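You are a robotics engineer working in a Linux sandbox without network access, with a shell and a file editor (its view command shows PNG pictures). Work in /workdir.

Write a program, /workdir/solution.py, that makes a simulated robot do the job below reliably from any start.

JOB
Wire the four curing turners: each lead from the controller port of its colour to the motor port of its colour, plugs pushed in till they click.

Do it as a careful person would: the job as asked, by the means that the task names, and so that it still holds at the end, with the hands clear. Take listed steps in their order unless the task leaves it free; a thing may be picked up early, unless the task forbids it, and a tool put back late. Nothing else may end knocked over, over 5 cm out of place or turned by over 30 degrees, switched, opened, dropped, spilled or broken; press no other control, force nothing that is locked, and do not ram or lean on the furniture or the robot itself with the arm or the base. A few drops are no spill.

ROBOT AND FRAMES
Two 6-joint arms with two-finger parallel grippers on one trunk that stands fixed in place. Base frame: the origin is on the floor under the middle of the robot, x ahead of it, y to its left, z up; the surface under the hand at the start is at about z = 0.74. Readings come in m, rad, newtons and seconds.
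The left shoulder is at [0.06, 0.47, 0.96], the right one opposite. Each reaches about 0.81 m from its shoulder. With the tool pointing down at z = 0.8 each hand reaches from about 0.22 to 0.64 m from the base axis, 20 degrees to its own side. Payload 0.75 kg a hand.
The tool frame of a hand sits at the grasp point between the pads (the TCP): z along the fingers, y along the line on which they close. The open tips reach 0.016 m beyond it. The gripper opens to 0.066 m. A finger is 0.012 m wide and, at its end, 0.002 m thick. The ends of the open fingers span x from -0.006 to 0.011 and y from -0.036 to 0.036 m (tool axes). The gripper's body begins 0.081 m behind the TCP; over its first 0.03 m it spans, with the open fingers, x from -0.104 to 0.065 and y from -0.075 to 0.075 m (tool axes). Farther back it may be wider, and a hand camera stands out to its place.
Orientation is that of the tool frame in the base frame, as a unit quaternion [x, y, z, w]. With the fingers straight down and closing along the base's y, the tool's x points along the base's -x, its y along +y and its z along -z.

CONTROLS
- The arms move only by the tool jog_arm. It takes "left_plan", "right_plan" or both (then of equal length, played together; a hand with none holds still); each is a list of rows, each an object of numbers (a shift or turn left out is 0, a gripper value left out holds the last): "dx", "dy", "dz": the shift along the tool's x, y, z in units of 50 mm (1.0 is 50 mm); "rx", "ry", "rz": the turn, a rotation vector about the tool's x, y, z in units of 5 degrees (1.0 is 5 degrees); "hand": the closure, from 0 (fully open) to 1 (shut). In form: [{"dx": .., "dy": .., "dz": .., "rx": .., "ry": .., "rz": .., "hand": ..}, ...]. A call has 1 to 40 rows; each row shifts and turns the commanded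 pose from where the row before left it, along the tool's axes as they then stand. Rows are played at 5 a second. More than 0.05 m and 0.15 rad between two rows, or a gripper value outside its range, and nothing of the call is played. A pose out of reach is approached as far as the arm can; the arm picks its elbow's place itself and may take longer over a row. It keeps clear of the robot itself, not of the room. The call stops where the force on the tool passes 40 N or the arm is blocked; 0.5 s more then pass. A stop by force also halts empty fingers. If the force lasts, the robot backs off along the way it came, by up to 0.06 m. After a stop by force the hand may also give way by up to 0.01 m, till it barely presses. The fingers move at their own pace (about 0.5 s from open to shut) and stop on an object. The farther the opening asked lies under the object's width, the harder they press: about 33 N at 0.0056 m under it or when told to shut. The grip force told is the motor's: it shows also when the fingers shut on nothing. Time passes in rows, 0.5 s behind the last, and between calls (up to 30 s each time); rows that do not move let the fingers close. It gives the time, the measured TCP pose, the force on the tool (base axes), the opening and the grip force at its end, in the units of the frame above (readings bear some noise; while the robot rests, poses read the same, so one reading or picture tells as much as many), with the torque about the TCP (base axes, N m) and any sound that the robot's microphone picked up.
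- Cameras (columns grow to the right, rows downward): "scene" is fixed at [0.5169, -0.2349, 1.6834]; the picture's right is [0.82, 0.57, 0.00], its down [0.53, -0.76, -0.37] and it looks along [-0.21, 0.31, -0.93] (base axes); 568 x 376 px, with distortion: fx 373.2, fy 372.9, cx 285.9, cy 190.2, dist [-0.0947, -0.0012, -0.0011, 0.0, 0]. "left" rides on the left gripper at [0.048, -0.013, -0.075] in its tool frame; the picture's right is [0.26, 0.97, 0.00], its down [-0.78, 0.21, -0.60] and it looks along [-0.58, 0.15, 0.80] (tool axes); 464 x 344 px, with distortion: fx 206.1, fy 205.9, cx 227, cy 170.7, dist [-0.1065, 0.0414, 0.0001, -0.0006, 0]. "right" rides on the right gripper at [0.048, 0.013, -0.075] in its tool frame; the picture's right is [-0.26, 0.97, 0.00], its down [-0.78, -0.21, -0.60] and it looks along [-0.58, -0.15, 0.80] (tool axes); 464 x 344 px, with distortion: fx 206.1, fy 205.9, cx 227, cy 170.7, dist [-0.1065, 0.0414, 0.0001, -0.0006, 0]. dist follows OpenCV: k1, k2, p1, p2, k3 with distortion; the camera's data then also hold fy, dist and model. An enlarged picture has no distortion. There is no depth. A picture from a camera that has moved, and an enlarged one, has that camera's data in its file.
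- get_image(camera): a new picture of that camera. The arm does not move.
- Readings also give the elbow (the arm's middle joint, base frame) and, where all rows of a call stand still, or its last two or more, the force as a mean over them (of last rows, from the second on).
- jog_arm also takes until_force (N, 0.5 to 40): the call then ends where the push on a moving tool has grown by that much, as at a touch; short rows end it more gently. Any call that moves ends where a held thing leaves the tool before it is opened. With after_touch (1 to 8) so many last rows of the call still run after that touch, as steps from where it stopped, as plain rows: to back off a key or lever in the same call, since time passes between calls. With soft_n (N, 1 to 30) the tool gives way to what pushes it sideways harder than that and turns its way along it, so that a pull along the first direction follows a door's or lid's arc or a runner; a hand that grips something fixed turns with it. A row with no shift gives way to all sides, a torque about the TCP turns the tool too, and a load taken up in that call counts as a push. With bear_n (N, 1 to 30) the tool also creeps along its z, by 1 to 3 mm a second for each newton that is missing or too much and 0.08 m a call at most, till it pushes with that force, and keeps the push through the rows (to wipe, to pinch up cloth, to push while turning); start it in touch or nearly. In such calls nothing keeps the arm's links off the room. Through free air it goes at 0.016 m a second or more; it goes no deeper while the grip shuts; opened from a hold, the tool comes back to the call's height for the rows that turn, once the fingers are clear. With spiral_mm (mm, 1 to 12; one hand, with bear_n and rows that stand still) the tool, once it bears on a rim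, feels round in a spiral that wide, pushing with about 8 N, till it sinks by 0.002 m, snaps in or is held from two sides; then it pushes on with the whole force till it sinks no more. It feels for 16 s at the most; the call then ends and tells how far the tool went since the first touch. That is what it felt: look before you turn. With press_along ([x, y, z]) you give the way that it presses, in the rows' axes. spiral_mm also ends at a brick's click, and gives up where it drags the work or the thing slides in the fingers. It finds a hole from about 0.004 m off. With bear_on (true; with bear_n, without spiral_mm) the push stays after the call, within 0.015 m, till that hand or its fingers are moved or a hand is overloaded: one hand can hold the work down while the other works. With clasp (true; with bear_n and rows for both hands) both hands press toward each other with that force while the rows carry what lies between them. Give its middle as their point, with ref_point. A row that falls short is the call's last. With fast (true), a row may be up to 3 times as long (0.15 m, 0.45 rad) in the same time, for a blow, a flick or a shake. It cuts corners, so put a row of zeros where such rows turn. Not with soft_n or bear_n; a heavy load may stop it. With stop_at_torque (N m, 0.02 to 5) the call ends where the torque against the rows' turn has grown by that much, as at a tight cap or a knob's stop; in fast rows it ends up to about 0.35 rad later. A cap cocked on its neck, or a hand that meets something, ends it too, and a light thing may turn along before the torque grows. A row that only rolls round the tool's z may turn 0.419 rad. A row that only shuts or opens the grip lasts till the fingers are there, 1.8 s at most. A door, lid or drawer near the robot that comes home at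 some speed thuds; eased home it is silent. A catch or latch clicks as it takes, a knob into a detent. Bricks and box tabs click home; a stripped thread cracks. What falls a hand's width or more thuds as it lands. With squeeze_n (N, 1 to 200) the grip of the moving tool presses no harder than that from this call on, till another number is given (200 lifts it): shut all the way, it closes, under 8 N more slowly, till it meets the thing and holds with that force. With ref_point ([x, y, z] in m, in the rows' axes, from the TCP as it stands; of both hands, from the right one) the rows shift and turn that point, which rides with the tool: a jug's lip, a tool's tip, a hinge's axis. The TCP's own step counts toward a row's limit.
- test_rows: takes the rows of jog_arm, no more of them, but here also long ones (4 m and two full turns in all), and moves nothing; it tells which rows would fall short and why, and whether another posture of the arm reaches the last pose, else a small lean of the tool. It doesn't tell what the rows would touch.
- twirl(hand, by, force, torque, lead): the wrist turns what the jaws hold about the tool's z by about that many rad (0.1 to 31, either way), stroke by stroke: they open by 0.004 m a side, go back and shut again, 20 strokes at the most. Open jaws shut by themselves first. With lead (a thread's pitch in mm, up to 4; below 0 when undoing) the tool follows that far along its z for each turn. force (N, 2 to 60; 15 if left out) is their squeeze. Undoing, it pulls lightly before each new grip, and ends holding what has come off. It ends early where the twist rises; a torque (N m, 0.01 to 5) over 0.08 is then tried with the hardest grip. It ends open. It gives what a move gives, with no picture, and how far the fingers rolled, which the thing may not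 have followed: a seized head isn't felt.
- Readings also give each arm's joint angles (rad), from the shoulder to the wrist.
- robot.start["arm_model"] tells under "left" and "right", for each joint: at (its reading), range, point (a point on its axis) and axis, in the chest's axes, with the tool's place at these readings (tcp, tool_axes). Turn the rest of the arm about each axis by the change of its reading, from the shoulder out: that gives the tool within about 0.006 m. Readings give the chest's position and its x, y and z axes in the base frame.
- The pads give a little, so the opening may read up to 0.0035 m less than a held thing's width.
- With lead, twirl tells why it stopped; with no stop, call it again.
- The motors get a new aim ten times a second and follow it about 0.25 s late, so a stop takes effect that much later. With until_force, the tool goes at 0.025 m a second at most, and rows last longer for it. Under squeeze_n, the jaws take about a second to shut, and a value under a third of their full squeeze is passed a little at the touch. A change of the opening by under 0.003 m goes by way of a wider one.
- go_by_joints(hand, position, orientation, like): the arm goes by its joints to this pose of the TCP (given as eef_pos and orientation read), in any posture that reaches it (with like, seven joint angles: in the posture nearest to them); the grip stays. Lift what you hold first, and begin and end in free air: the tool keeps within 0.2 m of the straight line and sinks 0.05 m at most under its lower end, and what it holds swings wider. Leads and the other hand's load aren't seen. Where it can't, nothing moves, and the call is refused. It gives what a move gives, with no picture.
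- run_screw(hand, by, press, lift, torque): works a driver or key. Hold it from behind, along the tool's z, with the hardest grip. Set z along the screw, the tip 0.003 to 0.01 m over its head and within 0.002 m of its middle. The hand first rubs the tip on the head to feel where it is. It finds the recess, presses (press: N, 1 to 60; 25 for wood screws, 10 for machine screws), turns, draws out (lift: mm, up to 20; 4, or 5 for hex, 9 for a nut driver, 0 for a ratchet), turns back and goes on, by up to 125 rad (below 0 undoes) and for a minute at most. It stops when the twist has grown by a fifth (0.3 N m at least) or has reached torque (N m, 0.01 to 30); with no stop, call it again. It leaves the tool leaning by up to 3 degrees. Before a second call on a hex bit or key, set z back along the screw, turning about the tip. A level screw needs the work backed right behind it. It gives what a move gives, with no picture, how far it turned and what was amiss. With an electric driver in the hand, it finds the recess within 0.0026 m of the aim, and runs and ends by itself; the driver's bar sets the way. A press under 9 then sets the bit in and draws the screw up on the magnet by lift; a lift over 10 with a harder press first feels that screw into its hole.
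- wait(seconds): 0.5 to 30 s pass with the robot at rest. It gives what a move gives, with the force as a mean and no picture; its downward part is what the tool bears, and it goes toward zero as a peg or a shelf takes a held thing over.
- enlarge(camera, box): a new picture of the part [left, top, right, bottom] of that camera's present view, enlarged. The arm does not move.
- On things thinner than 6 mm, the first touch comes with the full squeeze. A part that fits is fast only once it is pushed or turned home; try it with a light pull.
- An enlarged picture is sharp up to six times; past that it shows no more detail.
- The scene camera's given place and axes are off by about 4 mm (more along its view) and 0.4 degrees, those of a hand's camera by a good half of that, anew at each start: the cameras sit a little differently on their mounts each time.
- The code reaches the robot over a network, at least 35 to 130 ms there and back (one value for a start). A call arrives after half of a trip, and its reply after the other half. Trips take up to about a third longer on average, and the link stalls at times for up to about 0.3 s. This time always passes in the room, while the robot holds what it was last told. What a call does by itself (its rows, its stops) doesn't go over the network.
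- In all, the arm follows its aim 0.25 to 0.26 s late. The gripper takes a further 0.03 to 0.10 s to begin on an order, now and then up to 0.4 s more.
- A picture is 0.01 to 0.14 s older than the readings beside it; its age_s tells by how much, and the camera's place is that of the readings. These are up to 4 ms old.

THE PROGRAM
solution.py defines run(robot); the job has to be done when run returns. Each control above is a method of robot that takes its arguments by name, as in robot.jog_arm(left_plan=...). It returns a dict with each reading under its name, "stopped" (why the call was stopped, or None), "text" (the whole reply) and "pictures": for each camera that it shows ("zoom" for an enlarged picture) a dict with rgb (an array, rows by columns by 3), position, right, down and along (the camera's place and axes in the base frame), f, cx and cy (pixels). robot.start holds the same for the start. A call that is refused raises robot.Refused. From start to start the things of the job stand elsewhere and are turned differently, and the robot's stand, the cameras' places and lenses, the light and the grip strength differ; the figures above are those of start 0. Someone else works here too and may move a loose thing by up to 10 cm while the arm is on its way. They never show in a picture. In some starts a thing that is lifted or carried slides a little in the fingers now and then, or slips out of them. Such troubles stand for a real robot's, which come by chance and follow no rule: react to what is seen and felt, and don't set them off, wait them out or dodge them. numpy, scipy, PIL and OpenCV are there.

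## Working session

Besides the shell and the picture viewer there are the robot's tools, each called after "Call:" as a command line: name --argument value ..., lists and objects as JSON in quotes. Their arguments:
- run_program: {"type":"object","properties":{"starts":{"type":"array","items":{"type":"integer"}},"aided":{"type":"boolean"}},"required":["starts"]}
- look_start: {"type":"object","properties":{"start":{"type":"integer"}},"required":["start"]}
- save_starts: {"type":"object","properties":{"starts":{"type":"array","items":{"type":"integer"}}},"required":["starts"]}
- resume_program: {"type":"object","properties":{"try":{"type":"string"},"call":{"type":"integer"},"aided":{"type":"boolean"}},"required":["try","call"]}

Start 0 reads:
time: 0.0
left_eef_pos: [0.3611, 0.2114, 1.0413]
left_orientation: [0.001, 1.0, 0.006, -0.008]
left_force: [-0.5, 0.1, 0.1]
left_moment: [0.02, 0.01, 0.0]
left_grip_width: 0.066
left_grasp_force: 0.1
left_joint angles: [0.709, 0.141, 0.0, 1.456, 0.002, 1.566, 0.707]
left_elbow: [0.1368, 0.404, 1.25]
right_eef_pos: [0.3397, -0.0919, 0.9799]
right_orientation: [-0.004, 1.0, -0.009, -0.008]
right_force: [0.1, -0.4, 0.2]
right_moment: [0.02, -0.02, 0.02]
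right_grip_width: 0.066
right_grasp_force: 0.2
right_joint angles: [0.934, 0.419, 0.0, 1.251, 0.002, 1.494, 0.925]
right_elbow: [0.1661, -0.3284, 1.2076]
chest position: [-0.0, 0.0002, 0.9601]
chest axes: [[1.0, 0.0, 0.0], [0.0, 1.0, 0.0], [0.0, 0.0, 1.0]]
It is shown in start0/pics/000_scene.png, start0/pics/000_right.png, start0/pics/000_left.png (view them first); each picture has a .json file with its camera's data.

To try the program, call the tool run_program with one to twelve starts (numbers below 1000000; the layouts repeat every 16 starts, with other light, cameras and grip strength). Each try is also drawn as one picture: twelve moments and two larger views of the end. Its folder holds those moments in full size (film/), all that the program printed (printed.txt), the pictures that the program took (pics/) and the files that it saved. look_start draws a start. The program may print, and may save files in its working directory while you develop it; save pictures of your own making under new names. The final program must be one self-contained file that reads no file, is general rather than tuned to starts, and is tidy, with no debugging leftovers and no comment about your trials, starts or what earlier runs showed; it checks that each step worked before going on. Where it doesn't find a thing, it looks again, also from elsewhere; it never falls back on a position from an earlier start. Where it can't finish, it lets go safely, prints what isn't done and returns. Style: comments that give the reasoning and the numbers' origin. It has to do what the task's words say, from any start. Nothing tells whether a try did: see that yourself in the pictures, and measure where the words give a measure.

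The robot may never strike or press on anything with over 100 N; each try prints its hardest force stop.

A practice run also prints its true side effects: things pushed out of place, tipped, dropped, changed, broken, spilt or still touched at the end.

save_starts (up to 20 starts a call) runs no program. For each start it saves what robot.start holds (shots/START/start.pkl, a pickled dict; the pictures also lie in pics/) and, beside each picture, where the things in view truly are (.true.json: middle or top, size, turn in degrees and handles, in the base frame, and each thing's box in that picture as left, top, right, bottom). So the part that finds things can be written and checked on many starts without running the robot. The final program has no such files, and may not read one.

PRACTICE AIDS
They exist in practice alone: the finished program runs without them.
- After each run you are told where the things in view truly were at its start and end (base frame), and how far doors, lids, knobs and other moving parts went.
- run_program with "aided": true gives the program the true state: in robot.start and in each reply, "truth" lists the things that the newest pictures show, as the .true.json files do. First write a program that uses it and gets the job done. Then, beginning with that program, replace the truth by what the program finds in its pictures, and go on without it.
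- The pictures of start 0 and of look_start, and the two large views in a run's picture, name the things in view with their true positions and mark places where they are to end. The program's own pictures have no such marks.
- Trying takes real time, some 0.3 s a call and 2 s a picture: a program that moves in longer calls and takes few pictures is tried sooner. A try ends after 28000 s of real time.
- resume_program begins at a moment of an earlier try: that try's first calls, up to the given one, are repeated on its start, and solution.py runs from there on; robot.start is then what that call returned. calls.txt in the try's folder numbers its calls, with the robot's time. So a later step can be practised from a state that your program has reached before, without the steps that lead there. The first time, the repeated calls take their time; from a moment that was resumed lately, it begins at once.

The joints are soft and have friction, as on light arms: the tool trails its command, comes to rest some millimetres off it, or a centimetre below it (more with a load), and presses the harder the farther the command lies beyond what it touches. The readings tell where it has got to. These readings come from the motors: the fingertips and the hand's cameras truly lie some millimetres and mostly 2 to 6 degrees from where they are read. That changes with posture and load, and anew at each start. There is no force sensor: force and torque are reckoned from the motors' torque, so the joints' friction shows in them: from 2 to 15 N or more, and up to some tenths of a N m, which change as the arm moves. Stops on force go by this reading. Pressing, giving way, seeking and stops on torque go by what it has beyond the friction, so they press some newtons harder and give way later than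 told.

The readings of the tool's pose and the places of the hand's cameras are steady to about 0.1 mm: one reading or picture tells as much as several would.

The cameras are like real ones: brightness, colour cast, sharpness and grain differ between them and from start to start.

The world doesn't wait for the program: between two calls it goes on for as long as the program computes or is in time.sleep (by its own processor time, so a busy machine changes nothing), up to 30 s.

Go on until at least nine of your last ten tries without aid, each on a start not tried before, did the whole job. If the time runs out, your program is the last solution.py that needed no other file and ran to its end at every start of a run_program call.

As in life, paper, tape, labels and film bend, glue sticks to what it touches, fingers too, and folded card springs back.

```bash
cd /workdir; ls -laR . | head -50; cat start0/pics/*.json; nproc; free -g; python3 -c "import cv2, numpy, scipy; print(cv2.__version__, numpy.__version__, scipy.__version__)"; python3 --version
```

```text
.:
total 16
drwxr-xr-x  4 agent agent 4096 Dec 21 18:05 .
drwxr-xr-x 22 root  root  4096 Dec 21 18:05 ..
drwxr-xr-x  2 agent agent 4096 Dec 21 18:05 pics
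drwxr-xr-x  3 agent agent 4096 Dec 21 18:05 start0

./pics:
total 8
drwxr-xr-x 2 agent agent 4096 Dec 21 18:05 .
drwxr-xr-x 4 agent agent 4096 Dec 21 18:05 ..

./start0:
total 12
drwxr-xr-x 3 agent agent 4096 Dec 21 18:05 .
drwxr-xr-x 4 agent agent 4096 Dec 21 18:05 ..
drwxr-xr-x 2 agent agent 4096 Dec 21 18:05 pics

./start0/pics:
total 724
drwxr-xr-x 2 agent agent   4096 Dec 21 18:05 .
drwxr-xr-x 3 agent agent   4096 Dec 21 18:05 ..
-rw-r--r-- 1 agent agent    275 Jan  1  1970 000_left.json
-rw-r--r-- 1 agent agent 201549 Jan  1  1970 000_left.png
-rw-r--r-- 1 agent agent    279 Jan  1  1970 000_right.json
-rw-r--r-- 1 agent agent 213380 Jan  1  1970 000_right.png
-rw-r--r-- 1 agent agent    274 Jan  1  1970 000_scene.json
-rw-r--r-- 1 agent agent 297863 Jan  1  1970 000_scene.png
{"position": [0.3147, 0.1979, 1.1165], "right": [-0.2551, 0.9668, 0.0171], "down": [0.785, 0.1968, 0.5874], "along": [0.5645, 0.1633, -0.8091], "f": 206.1, "cx": 227.0, "cy": 170.7, "fy": 205.9, "dist": [-0.1065, 0.0414, 0.0001, -0.0006, 0], "model": "radial", "age_s": 0.03}{"position": [0.2924, -0.0786, 1.056], "right": [0.2487, 0.9683, -0.0199], "down": [0.7862, -0.1898, 0.5881], "along": [0.5657, -0.1619, -0.8086], "f": 206.1, "cx": 227.0, "cy": 170.7, "fy": 205.9, "dist": [-0.1065, 0.0414, 0.0001, -0.0006, 0], "model": "radial", "age_s": 0.021}{"position": [0.5169, -0.2349, 1.6834], "right": [0.822, 0.5695, 0.0], "down": [0.5287, -0.7632, -0.3715], "along": [-0.2116, 0.3054, -0.9284], "f": 373.2, "cx": 285.9, "cy": 190.2, "fy": 372.9, "dist": [-0.0947, -0.0012, -0.0011, 0.0, 0], "model": "radial", "age_s": 0.075}2
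               total        used        free      shared  buff/cache   available
Mem:               3           0           3           0           0           3
Swap:              0           0           0
4.12.0 2.3.5 1.16.1
Python 3.13.15
```

View /workdir/start0/pics/000_scene.png

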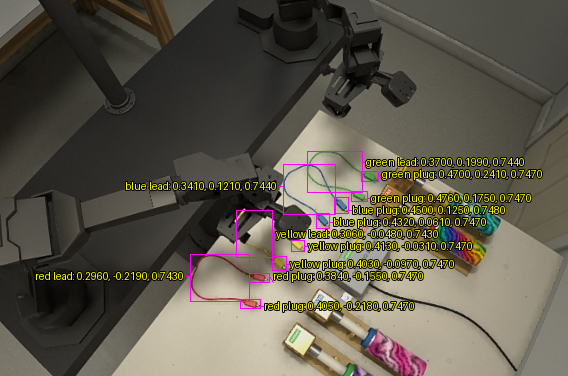

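View /workdir/start0/pics/000_right.png

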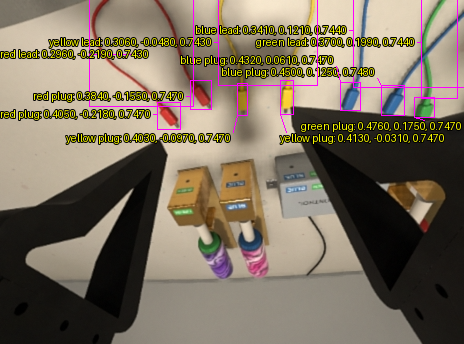

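View /workdir/start0/pics/000_left.png

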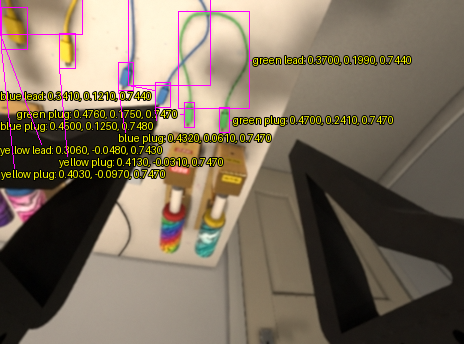

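Call:
save_starts --starts '[0,1,2,3,4,5,6,7,8,9,10,11,12,13,14,15]'

```text
shots/0: start.pkl, pics/000_scene.true.json, pics/000_right.true.json, pics/000_left.true.json
shots/1: start.pkl, pics/000_scene.true.json, pics/000_right.true.json, pics/000_left.true.json
shots/2: start.pkl, pics/000_scene.true.json, pics/000_right.true.json, pics/000_left.true.json
shots/3: start.pkl, pics/000_scene.true.json, pics/000_right.true.json, pics/000_left.true.json
shots/4: start.pkl, pics/000_scene.true.json, pics/000_right.true.json, pics/000_left.true.json
shots/5: start.pkl, pics/000_scene.true.json, pics/000_right.true.json, pics/000_left.true.json
shots/6: start.pkl, pics/000_scene.true.json, pics/000_right.true.json, pics/000_left.true.json
shots/7: start.pkl, pics/000_scene.true.json, pics/000_right.true.json, pics/000_left.true.json
shots/8: start.pkl, pics/000_scene.true.json, pics/000_right.true.json, pics/000_left.true.json
shots/9: start.pkl, pics/000_scene.true.json, pics/000_right.true.json, pics/000_left.true.json
shots/10: start.pkl, pics/000_scene.true.json, pics/000_right.true.json, pics/000_left.true.json
shots/11: start.pkl, pics/000_scene.true.json, pics/000_right.true.json, pics/000_left.true.json
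shots/12: start.pkl, pics/000_scene.true.json, pics/000_right.true.json, pics/000_left.true.json
shots/13: start.pkl, pics/000_scene.true.json, pics/000_right.true.json, pics/000_left.true.json
shots/14: start.pkl, pics/000_scene.true.json, pics/000_right.true.json, pics/000_left.true.json
shots/15: start.pkl, pics/000_scene.true.json, pics/000_right.true.json, pics/000_left.true.json
```

Call:
look_start --start 1

```text
time: 0.0
left_eef_pos: [0.3277, 0.1331, 1.012]
left_orientation: [0.001, 1.0, 0.008, -0.007]
left_force: [-0.2, 0.0, -0.5]
left_moment: [0.02, -0.02, -0.05]
left_grip_width: 0.066
left_grasp_force: 0.0
left_joint angles: [0.899, 0.264, 0.0, 1.382, 0.002, 1.518, 0.895]
left_elbow: [0.1439, 0.364, 1.2369]
right_eef_pos: [0.3397, -0.0945, 1.0371]
right_orientation: [-0.004, 1.0, -0.009, -0.007]
right_force: [-0.2, 0.5, 0.0]
right_moment: [0.02, -0.02, -0.04]
right_grip_width: 0.0662
right_grasp_force: 0.0
right_joint angles: [0.93, 0.407, 0.0, 1.08, 0.002, 1.676, 0.923]
right_elbow: [0.1644, -0.3318, 1.2147]
chest position: [0.0001, -0.0, 0.9601]
chest axes: [[1.0, 0.0, 0.0], [0.0, 1.0, 0.0], [0.0, 0.0, 1.0]]
pictures: runs/002_start1/pics/000_scene.png, runs/002_start1/pics/000_right.png, runs/002_start1/pics/000_left.png
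```

```bash
cd /workdir; ls shots/0 shots/0/pics; cat shots/0/pics/000_scene.true.json; python3 -c "
import pickle
d=pickle.load(open('shots/0/start.pkl','rb'))
for k,v in d.items():
    if k=='pictures':
        for c,p in v.items(): print(c,{a:(b if a!='rgb' else b.shape) for a,b in p.items()})
    else: print(k,repr(v))
"
```

```text
shots/0:
pics
start.pkl

shots/0/pics:
000_left.json
000_left.png
000_left.true.json
000_right.json
000_right.png
000_right.true.json
000_scene.json
000_scene.png
000_scene.true.json
{"time_s": 0.0, "things": [{"name": "green lead", "centre": [0.37, 0.199, 0.744], "corners": [[0.319, 0.23, 0.744], [0.325, 0.152, 0.745], [0.453, 0.174, 0.748], [0.448, 0.239, 0.747]], "top_z": 0.748, "box": [307, 151, 362, 192]}, {"name": "green plug", "centre": [0.47, 0.241, 0.747], "size": [0.015, 0.015, 0.05], "yaw": -85.0, "tilt": 90, "foot_top_z": [0.74, 0.755], "box": [361, 171, 378, 181]}, {"name": "green plug", "centre": [0.476, 0.175, 0.747], "size": [0.015, 0.015, 0.05], "yaw": -86.0, "tilt": 90, "foot_top_z": [0.74, 0.755], "box": [351, 191, 367, 201]}, {"name": "blue lead", "centre": [0.341, 0.121, 0.744], "corners": [[0.285, 0.094, 0.742], [0.411, 0.067, 0.747], [0.429, 0.131, 0.748], [0.312, 0.176, 0.742]], "top_z": 0.748, "box": [283, 164, 335, 214]}, {"name": "blue plug", "centre": [0.45, 0.125, 0.748], "size": [0.015, 0.015, 0.05], "yaw": -106.0, "tilt": 89, "foot_top_z": [0.74, 0.756], "box": [334, 197, 348, 213]}, {"name": "blue plug", "centre": [0.432, 0.061, 0.747], "size": [0.015, 0.015, 0.05], "yaw": -106.0, "tilt": 90, "foot_top_z": [0.74, 0.755], "box": [316, 213, 329, 228]}, {"name": "yellow lead", "centre": [0.306, -0.048, 0.743], "corners": [[0.251, -0.077, 0.742], [0.381, -0.093, 0.747], [0.391, -0.028, 0.747], [0.264, -0.006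, 0.742]], "top_z": 0.747, "box": [236, 210, 272, 257]}, {"name": "yellow plug", "centre": [0.413, -0.031, 0.747], "size": [0.015, 0.015, 0.05], "yaw": -99.0, "tilt": 90, "foot_top_z": [0.74, 0.755], "box": [291, 240, 304, 251]}, {"name": "yellow plug", "centre": [0.403, -0.097, 0.747], "size": [0.015, 0.015, 0.05], "yaw": -99.0, "tilt": 90, "foot_top_z": [0.74, 0.755], "box": [272, 256, 286, 270]}, {"name": "red lead", "centre": [0.296, -0.219, 0.743], "corners": [[0.238, -0.195, 0.742], [0.264, -0.274, 0.742], [0.383, -0.225, 0.747], [0.362, -0.163, 0.747]], "top_z": 0.747, "box": [190, 254, 249, 301]}, {"name": "red plug", "centre": [0.384, -0.155, 0.747], "size": [0.015, 0.015, 0.05], "yaw": -72.0, "tilt": 90, "foot_top_z": [0.74, 0.755], "box": [249, 273, 269, 282]}, {"name": "red plug", "centre": [0.405, -0.218, 0.747], "size": [0.015, 0.015, 0.05], "yaw": -72.0, "tilt": 90, "foot_top_z": [0.74, 0.755], "box": [240, 299, 260, 308]}]}stopped None
text 'time: 0.0\nleft_eef_pos: [0.3611, 0.2114, 1.0413]\nleft_orientation: [0.001, 1.0, 0.006, -0.008]\nleft_force: [-0.5, 0.1, 0.1]\nleft_moment: [0.02, 0.01, 0.0]\nleft_grip_width: 0.066\nleft_grasp_force: 0.1\nleft_joint angles: [0.709, 0.141, 0.0, 1.456, 0.002, 1.566, 0.707]\nleft_elbow: [0.1368, 0.404, 1.25]\nright_eef_pos: [0.3397, -0.0919, 0.9799]\nright_orientation: [-0.004, 1.0, -0.009, -0.008]\nright_force: [0.1, -0.4, 0.2]\nright_moment: [0.02, -0.02, 0.02]\nright_grip_width: 0.066\nright_grasp_force: 0.2\nright_joint angles: [0.934, 0.419, 0.0, 1.251, 0.002, 1.494, 0.925]\nright_elbow: [0.1661, -0.3284, 1.2076]\nchest position: [-0.0, 0.0002, 0.9601]\nchest axes: [[1.0, 0.0, 0.0], [0.0, 1.0, 0.0], [0.0, 0.0, 1.0]]'
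time 0.0
left_eef_pos [0.3611, 0.2114, 1.0413]
left_orientation [0.001, 1.0, 0.006, -0.008]
left_force [-0.5, 0.1, 0.1]
left_moment [0.02, 0.01, 0.0]
left_grip_width 0.066
left_grasp_force 0.1
left_joint angles [0.709, 0.141, 0.0, 1.456, 0.002, 1.566, 0.707]
left_elbow [0.1368, 0.404, 1.25]
right_eef_pos [0.3397, -0.0919, 0.9799]
right_orientation [-0.004, 1.0, -0.009, -0.008]
right_force [0.1, -0.4, 0.2]
right_moment [0.02, -0.02, 0.02]
right_grip_width 0.066
right_grasp_force 0.2
right_joint angles [0.934, 0.419, 0.0, 1.251, 0.002, 1.494, 0.925]
right_elbow [0.1661, -0.3284, 1.2076]
chest position [-0.0, 0.0002, 0.9601]
chest axes [[1.0, 0.0, 0.0], [0.0, 1.0, 0.0], [0.0, 0.0, 1.0]]
scene {'position': array([ 0.5169, -0.2349,  1.6834]), 'right': array([0.822 , 0.5695, 0.    ]), 'down': array([ 0.5287, -0.7632, -0.3715]), 'along': array([-0.2116,  0.3054, -0.9284]), 'f': 373.2, 'cx': 285.9, 'cy': 190.2, 'fy': 372.9, 'dist': array([-0.0947, -0.0012, -0.0011,  0.    ,  0.    ]), 'model': 'radial', 'age_s': 0.075, 'rgb': (376, 568, 3)}
right {'position': array([ 0.2924, -0.0786,  1.056 ]), 'right': array([ 0.2487,  0.9683, -0.0199]), 'down': array([ 0.7862, -0.1898,  0.5881]), 'along': array([ 0.5657, -0.1619, -0.8086]), 'f': 206.1, 'cx': 227.0, 'cy': 170.7, 'fy': 205.9, 'dist': array([-1.065e-01,  4.140e-02,  1.000e-04, -6.000e-04,  0.000e+00]), 'model': 'radial', 'age_s': 0.021, 'rgb': (344, 464, 3)}
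left {'position': array([0.3147, 0.1979, 1.1165]), 'right': array([-0.2551,  0.9668,  0.0171]), 'down': array([0.785 , 0.1968, 0.5874]), 'along': array([ 0.5645,  0.1633, -0.8091]), 'f': 206.1, 'cx': 227.0, 'cy': 170.7, 'fy': 205.9, 'dist': array([-1.065e-01,  4.140e-02,  1.000e-04, -6.000e-04,  0.000e+00]), 'model': 'radial', 'age_s': 0.03, 'rgb': (344, 464, 3)}
arm_model {'left': {'at': [0.7093, 0.14067, 0.0, 1.45595, 0.00105, 1.56573, 0.70738], 'range': [[-3.05433, 3.05433], [-1.81514, 1.22173], [0.0, 0.0], [0.03491, 3.10669], [-3.05433, 3.05433], [-1.8326, 2.19911], [-3.05433, 3.05433]], 'point': [[0.06, 0.47, -0.048], [0.06, 0.47, 0.0], [0.06, 0.47, 0.0], [0.1366, 0.4042, 0.2887], [0.2884, 0.274, 0.2835], [0.3642, 0.2089, 0.2809], [0.3625, 0.2102, 0.1762]], 'axis': [[0.0, 0.0, -1.0], [0.6513, 0.7588, 0.0], [0.0, 0.0, 0.0], [0.6513, 0.7588, 0.0], [-0.7586, 0.6511, 0.0258], [0.6513, 0.7588, -0.001], [0.0164, -0.0128, 0.9998]], 'slides': [False, False, False, False, False, False, False], 'tcp': [0.361, 0.2115, 0.0812], 'tool_axes': [[-0.9999, 0.001, 0.0156], [0.0012, 0.9999, 0.0128], [-0.0156, 0.0128, -0.9998]]}, 'right': {'at': [0.93323, 0.4194, 0.0, 1.25192, 0.00244, 1.494, 0.92485], 'range': [[-3.05433, 3.05433], [-1.81514, 1.22173], [0.0, 0.0], [0.03491, 3.10669], [-3.05433, 3.05433], [-1.8326, 2.19911], [-3.05433, 3.05433]], 'point': [[0.06, -0.47, -0.0481], [0.06, -0.47, 0.0], [0.06, -0.47, 0.0], [0.1651, -0.3281, 0.2498], [0.2835, -0.1682, 0.2297], [0.3428, -0.0883, 0.2196], [0.3411, -0.0901, 0.1149]], 'axis': [[0.0, 0.0, 1.0], [-0.8035, 0.5952, 0.0], [0.0, 0.0, 0.0], [-0.8035, 0.5952, 0.0], [0.5922, 0.7995, -0.1004], [-0.8034, 0.5954, 0.0024], [-0.0161, -0.0176, -0.9997]], 'slides': [False, False, False, False, False, False, False], 'tcp': [0.3396, -0.0918, 0.02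], 'tool_axes': [[-0.9999, -0.0072, 0.0154], [-0.0075, 0.9998, -0.0175], [-0.0153, -0.0176, -0.9997]]}}
```

```bash
cd /workdir; mkdir -p v; python3 -c "
import pickle,cv2,numpy as np
for g in range(4):
    ims=[]
    for s in range(4*g,4*g+4):
        d=pickle.load(open(f'shots/{s}/start.pkl','rb'))
        im=d['pictures']['scene']['rgb'][:,:,::-1].copy()
        im=cv2.resize(im,None,fx=1.6,fy=1.6,interpolation=cv2.INTER_CUBIC)
        cv2.putText(im,str(s),(5,25),0,1,(0,255,255),2)
        ims.append(im)
        print(s,d['pictures']['scene']['position'],d['pictures']['scene']['f'],d['left_eef_pos'],d['right_eef_pos'])
    cv2.imwrite(f'v/scene{g}.png',np.vstack([np.hstack(ims[:2]),np.hstack(ims[2:])]))
"
```

```text
0 [ 0.5169 -0.2349  1.6834] 373.2 [0.3611, 0.2114, 1.0413] [0.3397, -0.0919, 0.9799]
1 [0.4959 0.2322 1.7071] 396.8 [0.3277, 0.1331, 1.012] [0.3397, -0.0945, 1.0371]
2 [0.4726 0.2322 1.7249] 372.9 [0.2885, 0.2067, 1.1099] [0.3437, -0.0777, 1.021]
3 [0.4351 0.2212 2.0699] 466.8 [0.3208, 0.1488, 1.0322] [0.2994, -0.1891, 1.0795]
4 [ 0.3729 -0.2968  2.0447] 466.8 [0.3412, 0.2413, 1.0462] [0.2829, -0.0568, 1.0624]
5 [ 0.4339 -0.3176  1.7221] 375.1 [0.3361, 0.1085, 1.0078] [0.3075, -0.1744, 1.0719]
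6 [ 0.4343 -0.0131  1.7702] 421.2 [0.2874, 0.0321, 1.0392] [0.3373, -0.247, 1.0688]
7 [ 0.566  -0.2028  1.6943] 371.3 [0.3281, 0.1326, 1.0167] [0.3002, -0.1871, 1.0758]
8 [0.4261 0.314  1.6847] 436.9 [0.305, 0.1804, 1.091] [0.2765, -0.0838, 1.0516]
9 [ 0.4673 -0.0904  1.7493] 376.5 [0.312, 0.1674, 1.071] [0.3369, -0.1038, 0.9807]
10 [ 0.3875 -0.0899  1.7266] 367.3 [0.3748, 0.1833, 0.9812] [0.2791, -0.0737, 1.0626]
11 [ 0.5136 -0.2367  1.68  ] 363.1 [0.3652, 0.2035, 1.0456] [0.3408, -0.0865, 1.0171]
12 [0.2929 0.0592 1.7618] 310.7 [0.4092, 0.3386, 1.0721] [0.3475, -0.0472, 0.979]
13 [0.0857 0.1201 1.7286] 379.5 [0.3789, 0.2746, 1.0782] [0.3387, -0.0949, 0.98]
14 [0.446  0.1549 1.7177] 395.0 [0.3256, 0.1385, 1.0345] [0.3717, -0.1891, 1.0258]
15 [ 0.2561 -0.7725  1.0515] 466.8 [0.3055, 0.1798, 1.0794] [0.3302, -0.1246, 1.0445]
```

View /workdir/v/scene0.png

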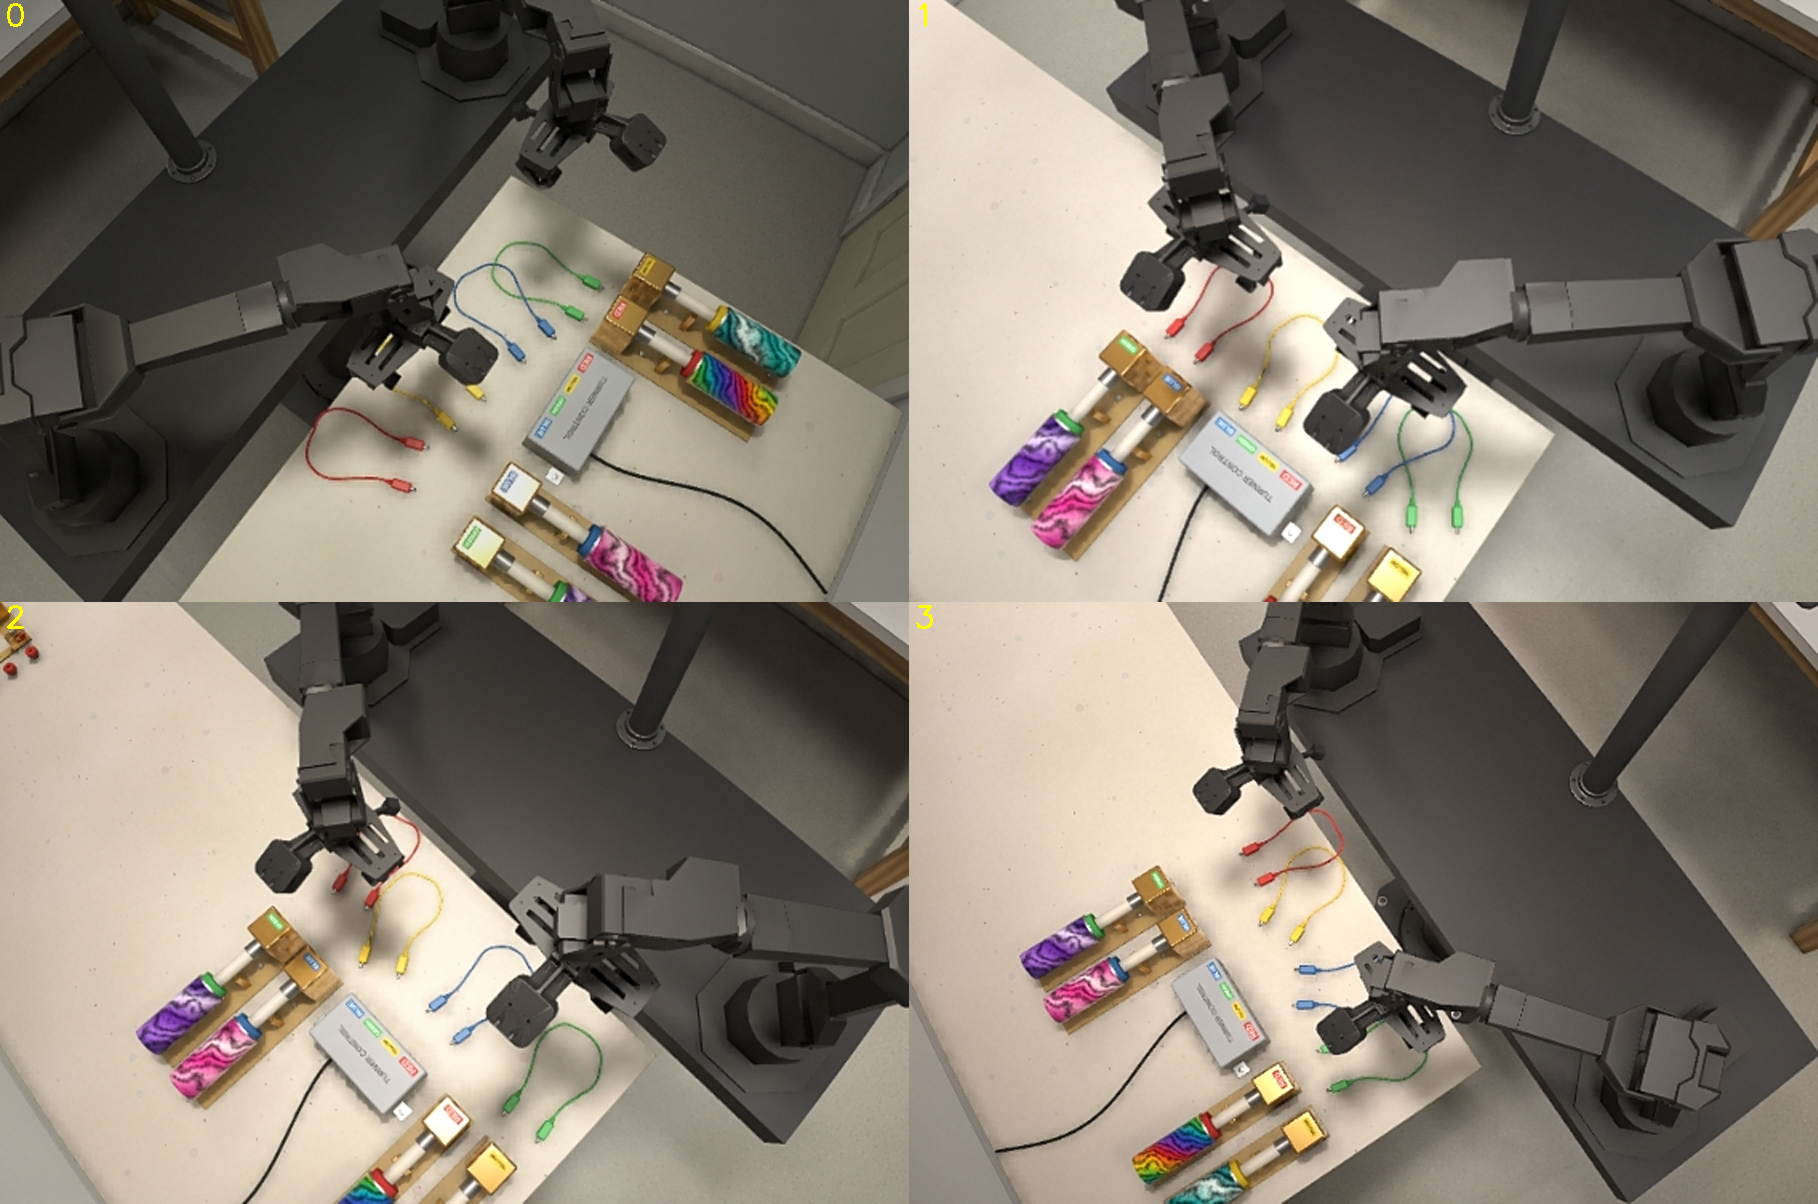

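View /workdir/v/scene1.png

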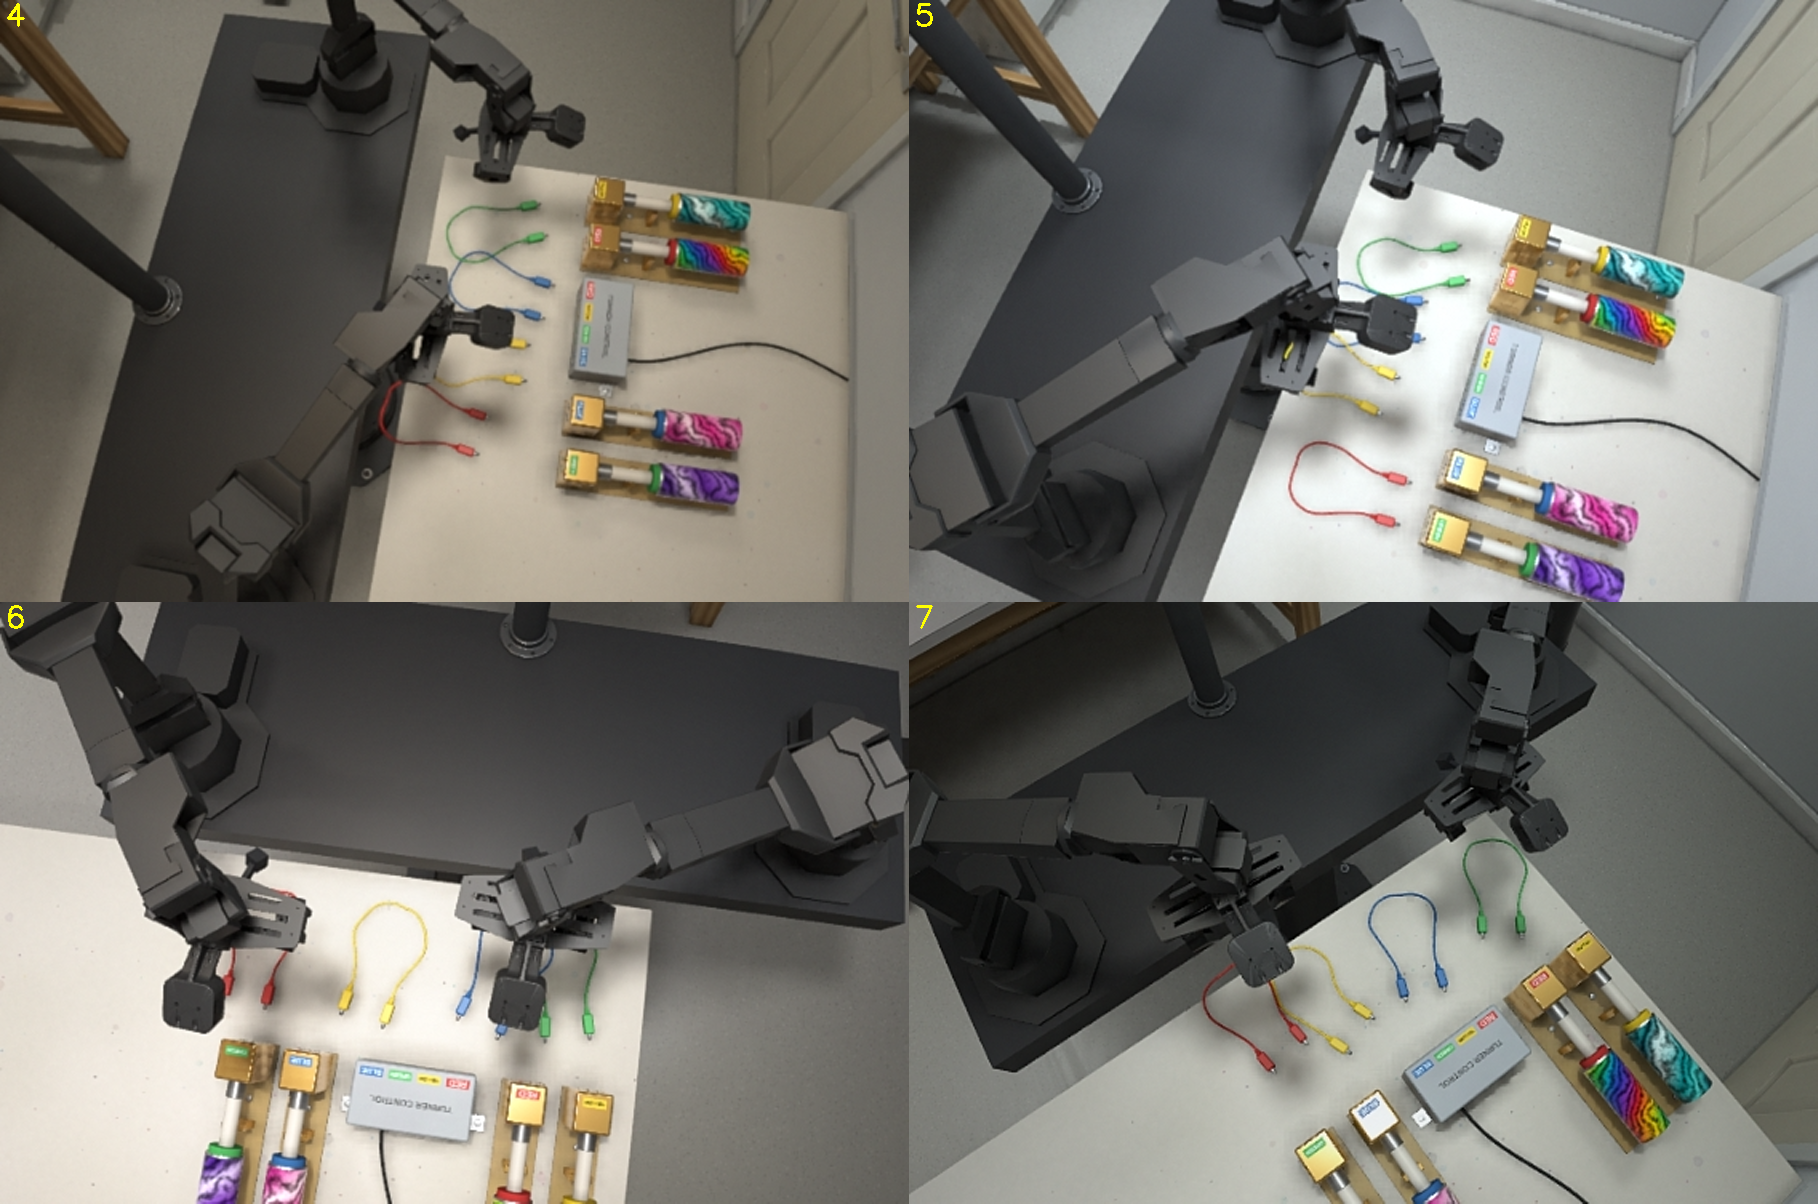

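View /workdir/v/scene2.png

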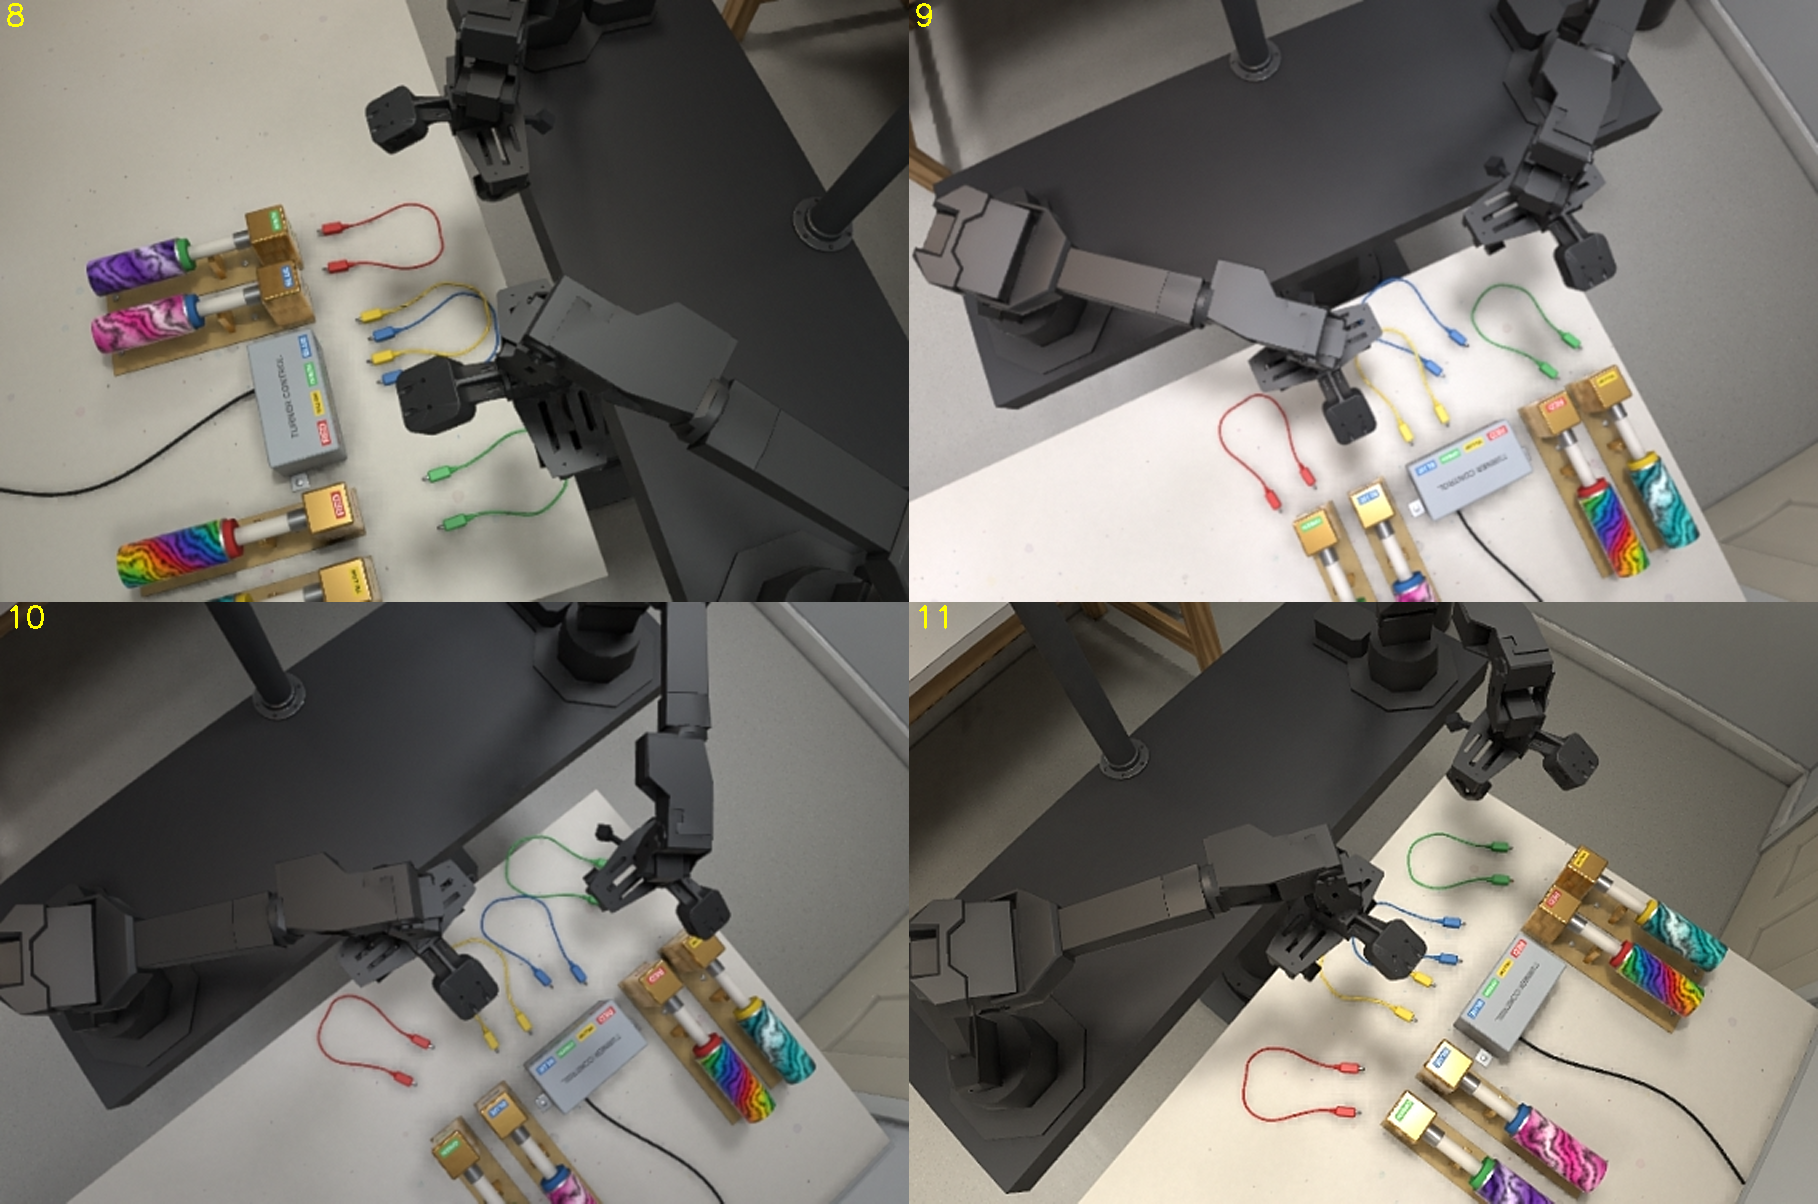

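View /workdir/v/scene3.png

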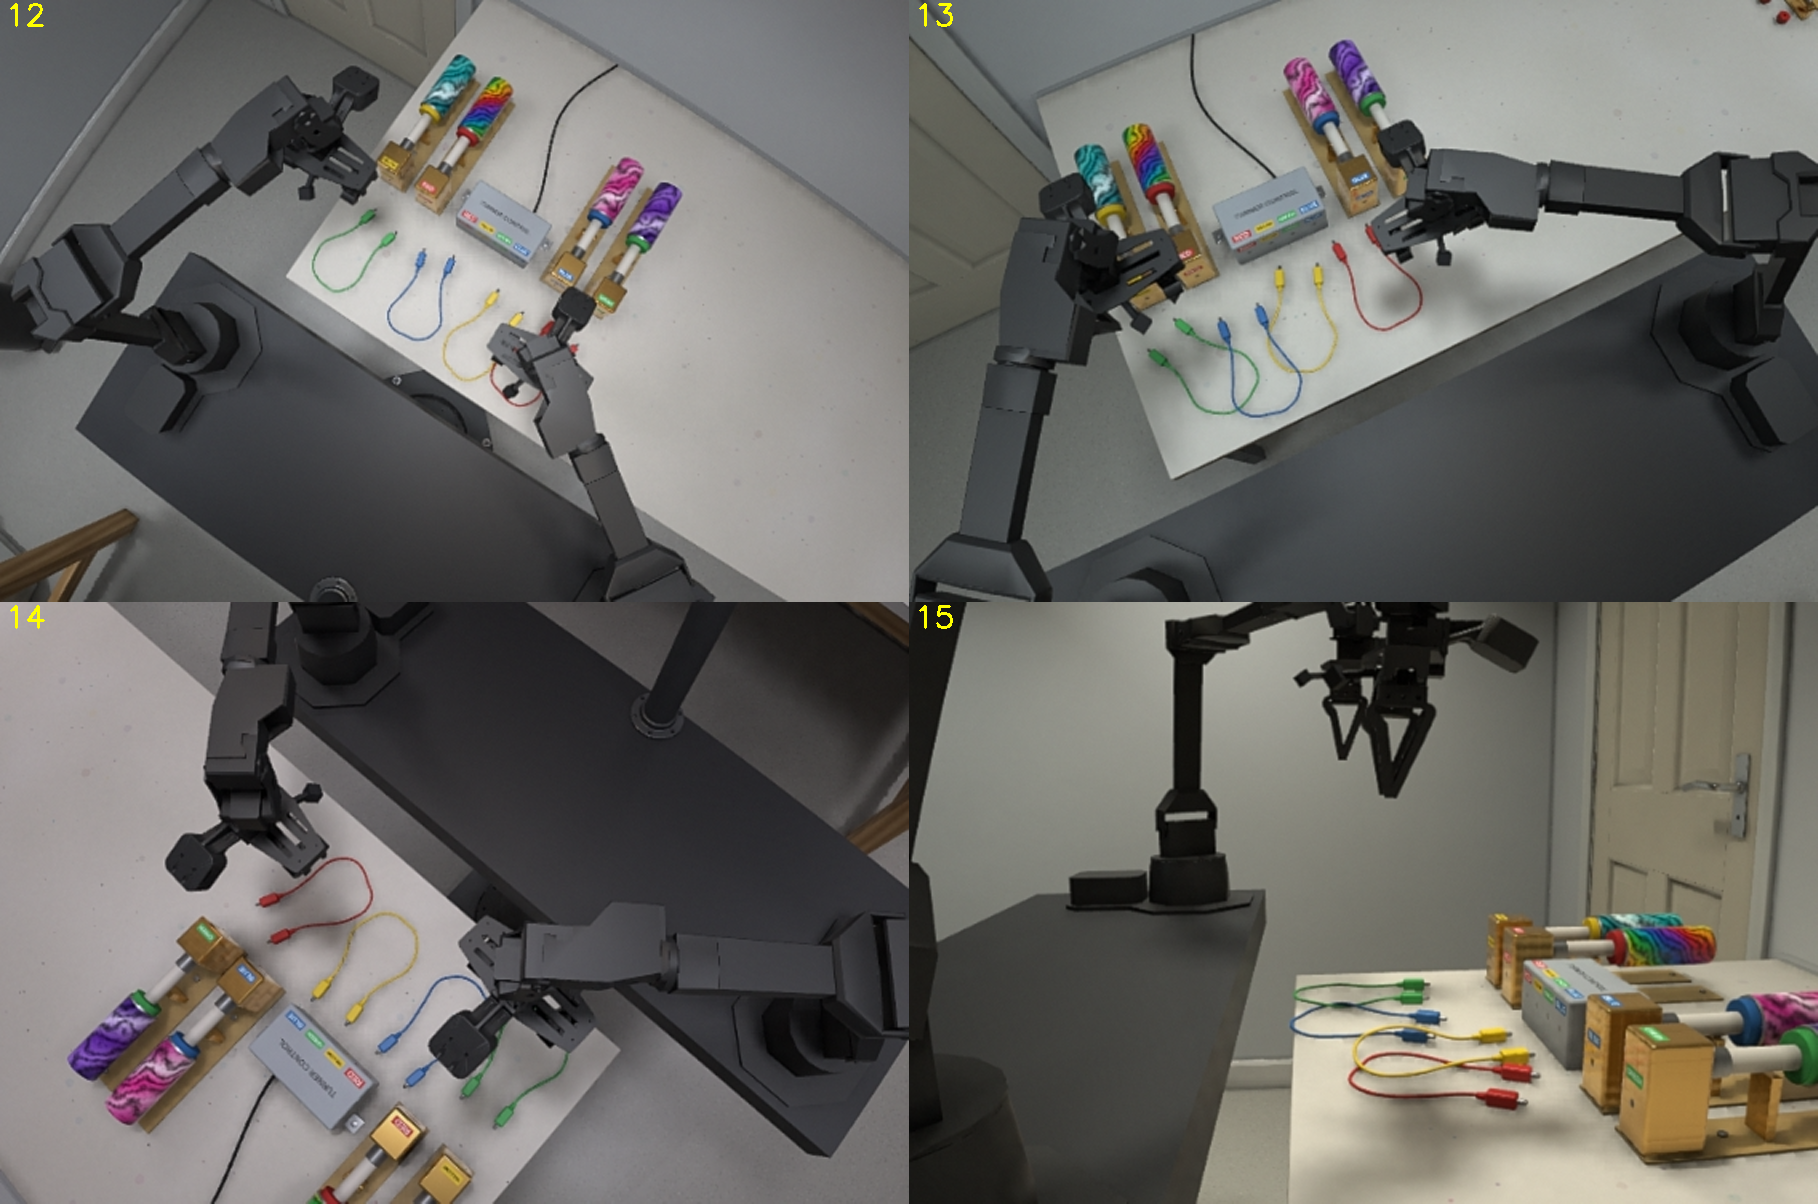

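```bash
cd /workdir; python3 -c "
import json,glob
for s in range(16):
    seen={}
    for c in ['scene','left','right']:
        d=json.load(open(f'shots/{s}/pics/000_{c}.true.json'))
        for t in d['things']:
            seen[(t['name'],tuple(t.get('centre',t.get('top',[]))))]=t
    print(s,' '.join(f\"{t['name'][0]}({t['centre'][0]:.3f},{t['centre'][1]:.3f},{t['centre'][2]:.3f},{t['yaw']+90:.0f})\" for t in sorted(seen.values(),key=lambda t:t['name']) if 'plug' in t['name']), set(t['name'] for t in seen.values() if 'plug' not in t['name'] and 'lead' not in t['name']))
"
python3 -c "
import pickle,cv2,numpy as np
ims=[]
for s in [15,13,9,1]:
    d=pickle.load(open(f'shots/{s}/start.pkl','rb'))
    ims.append(np.hstack([cv2.resize(d['pictures'][c]['rgb'][:,:,::-1],None,fx=1.0,fy=1.0) for c in ['left','right']]))
cv2.imwrite('v/a.png',np.vstack([np.hstack(ims[:2]),np.hstack(ims[2:])]))
"
```

```text
0 b(0.450,0.125,0.748,-16) b(0.432,0.061,0.747,-16) g(0.470,0.241,0.747,5) g(0.476,0.175,0.747,4) r(0.384,-0.155,0.747,18) r(0.405,-0.218,0.747,18) y(0.413,-0.031,0.747,-9) y(0.403,-0.097,0.747,-9) set()
1 b(0.412,0.177,0.748,-10) b(0.399,0.114,0.747,-11) g(0.376,0.299,0.747,35) g(0.415,0.245,0.747,34) r(0.415,-0.162,0.747,-1) r(0.414,-0.228,0.747,-1) y(0.417,0.006,0.747,8) y(0.426,-0.059,0.747,8) set()
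2 b(0.389,0.153,0.747,-7) b(0.381,0.087,0.747,-7) g(0.400,0.348,0.747,8) g(0.409,0.283,0.747,8) r(0.337,-0.125,0.747,18) r(0.358,-0.188,0.747,18) y(0.379,-0.002,0.747,30) y(0.412,-0.059,0.747,30) set()
3 b(0.435,0.038,0.747,-31) b(0.399,-0.013,0.747,-35) g(0.461,0.189,0.747,-13) g(0.440,0.125,0.747,-18) r(0.373,-0.198,0.747,-6) r(0.366,-0.263,0.747,-6) y(0.380,-0.079,0.747,24) y(0.407,-0.139,0.747,24) set()
4 b(0.454,0.162,0.747,-9) b(0.443,0.098,0.747,-10) g(0.410,0.312,0.747,20) g(0.431,0.249,0.747,21) r(0.370,-0.097,0.747,-10) r(0.358,-0.162,0.747,-10) y(0.422,0.040,0.747,1) y(0.424,-0.026,0.747,1) set()
5 b(0.396,0.025,0.747,13) b(0.411,-0.040,0.747,14) g(0.424,0.140,0.747,28) g(0.455,0.082,0.747,28) r(0.459,-0.267,0.747,2) r(0.461,-0.333,0.747,2) y(0.390,-0.110,0.748,-5) y(0.382,-0.174,0.747,-8) set()
6 b(0.393,0.041,0.747,-17) b(0.373,-0.022,0.747,-17) g(0.374,0.166,0.747,12) g(0.387,0.103,0.748,6) r(0.398,-0.319,0.747,-3) r(0.394,-0.385,0.747,-3) y(0.400,-0.134,0.747,-10) y(0.389,-0.199,0.747,-10) set()
7 b(0.434,0.037,0.747,-21) b(0.410,-0.024,0.747,-21) g(0.440,0.204,0.747,-35) g(0.402,0.150,0.747,-35) r(0.373,-0.203,0.747,7) r(0.381,-0.268,0.747,7) y(0.403,-0.099,0.747,20) y(0.426,-0.161,0.747,20) set()
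8 b(0.433,0.017,0.747,2) b(0.429,-0.049,0.747,2) g(0.405,0.229,0.747,2) g(0.407,0.163,0.747,2) r(0.469,-0.173,0.747,-5) r(0.464,-0.239,0.747,-5) y(0.440,-0.016,0.747,0) y(0.440,-0.082,0.747,0) set()
9 b(0.371,0.112,0.747,25) b(0.399,0.052,0.747,26) g(0.457,0.284,0.747,25) g(0.485,0.224,0.747,25) r(0.471,-0.208,0.747,9) r(0.481,-0.273,0.747,9) y(0.472,0.031,0.747,2) y(0.474,-0.035,0.747,2) set()
10 b(0.464,0.108,0.747,-3) b(0.431,0.057,0.747,5) g(0.350,0.267,0.747,37) g(0.390,0.214,0.747,36) r(0.387,-0.166,0.747,27) r(0.417,-0.225,0.747,27) y(0.468,-0.014,0.747,-6) y(0.457,-0.074,0.747,-9) set()
11 b(0.419,0.134,0.747,30) b(0.452,0.077,0.747,29) g(0.406,0.309,0.747,34) g(0.442,0.254,0.747,34) r(0.431,-0.164,0.747,33) r(0.467,-0.219,0.747,33) y(0.438,0.023,0.748,9) y(0.447,-0.043,0.747,8) set()
12 b(0.420,0.229,0.747,16) b(0.441,0.172,0.747,8) g(0.435,0.373,0.747,-15) g(0.418,0.309,0.747,-15) r(0.445,-0.067,0.747,-14) r(0.428,-0.131,0.747,-15) y(0.432,0.062,0.747,-4) y(0.421,-0.002,0.747,-10) set()
13 b(0.423,0.228,0.747,-4) b(0.420,0.161,0.747,-4) g(0.428,0.345,0.747,28) g(0.459,0.287,0.747,28) r(0.467,-0.006,0.747,3) r(0.470,-0.072,0.747,3) y(0.467,0.107,0.747,-22) y(0.443,0.046,0.747,-21) set()
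14 b(0.477,0.093,0.747,-7) b(0.469,0.027,0.747,-7) g(0.431,0.229,0.747,1) g(0.432,0.163,0.747,1) r(0.464,-0.218,0.747,-22) r(0.435,-0.277,0.747,-25) y(0.470,-0.044,0.747,6) y(0.479,-0.109,0.747,3) set()
15 b(0.402,0.111,0.747,-24) b(0.377,0.049,0.747,-22) g(0.404,0.255,0.747,-4) g(0.393,0.191,0.747,-6) r(0.464,-0.072,0.747,-28) r(0.433,-0.130,0.747,-28) y(0.465,0.037,0.747,6) y(0.473,-0.028,0.747,6) set()
```

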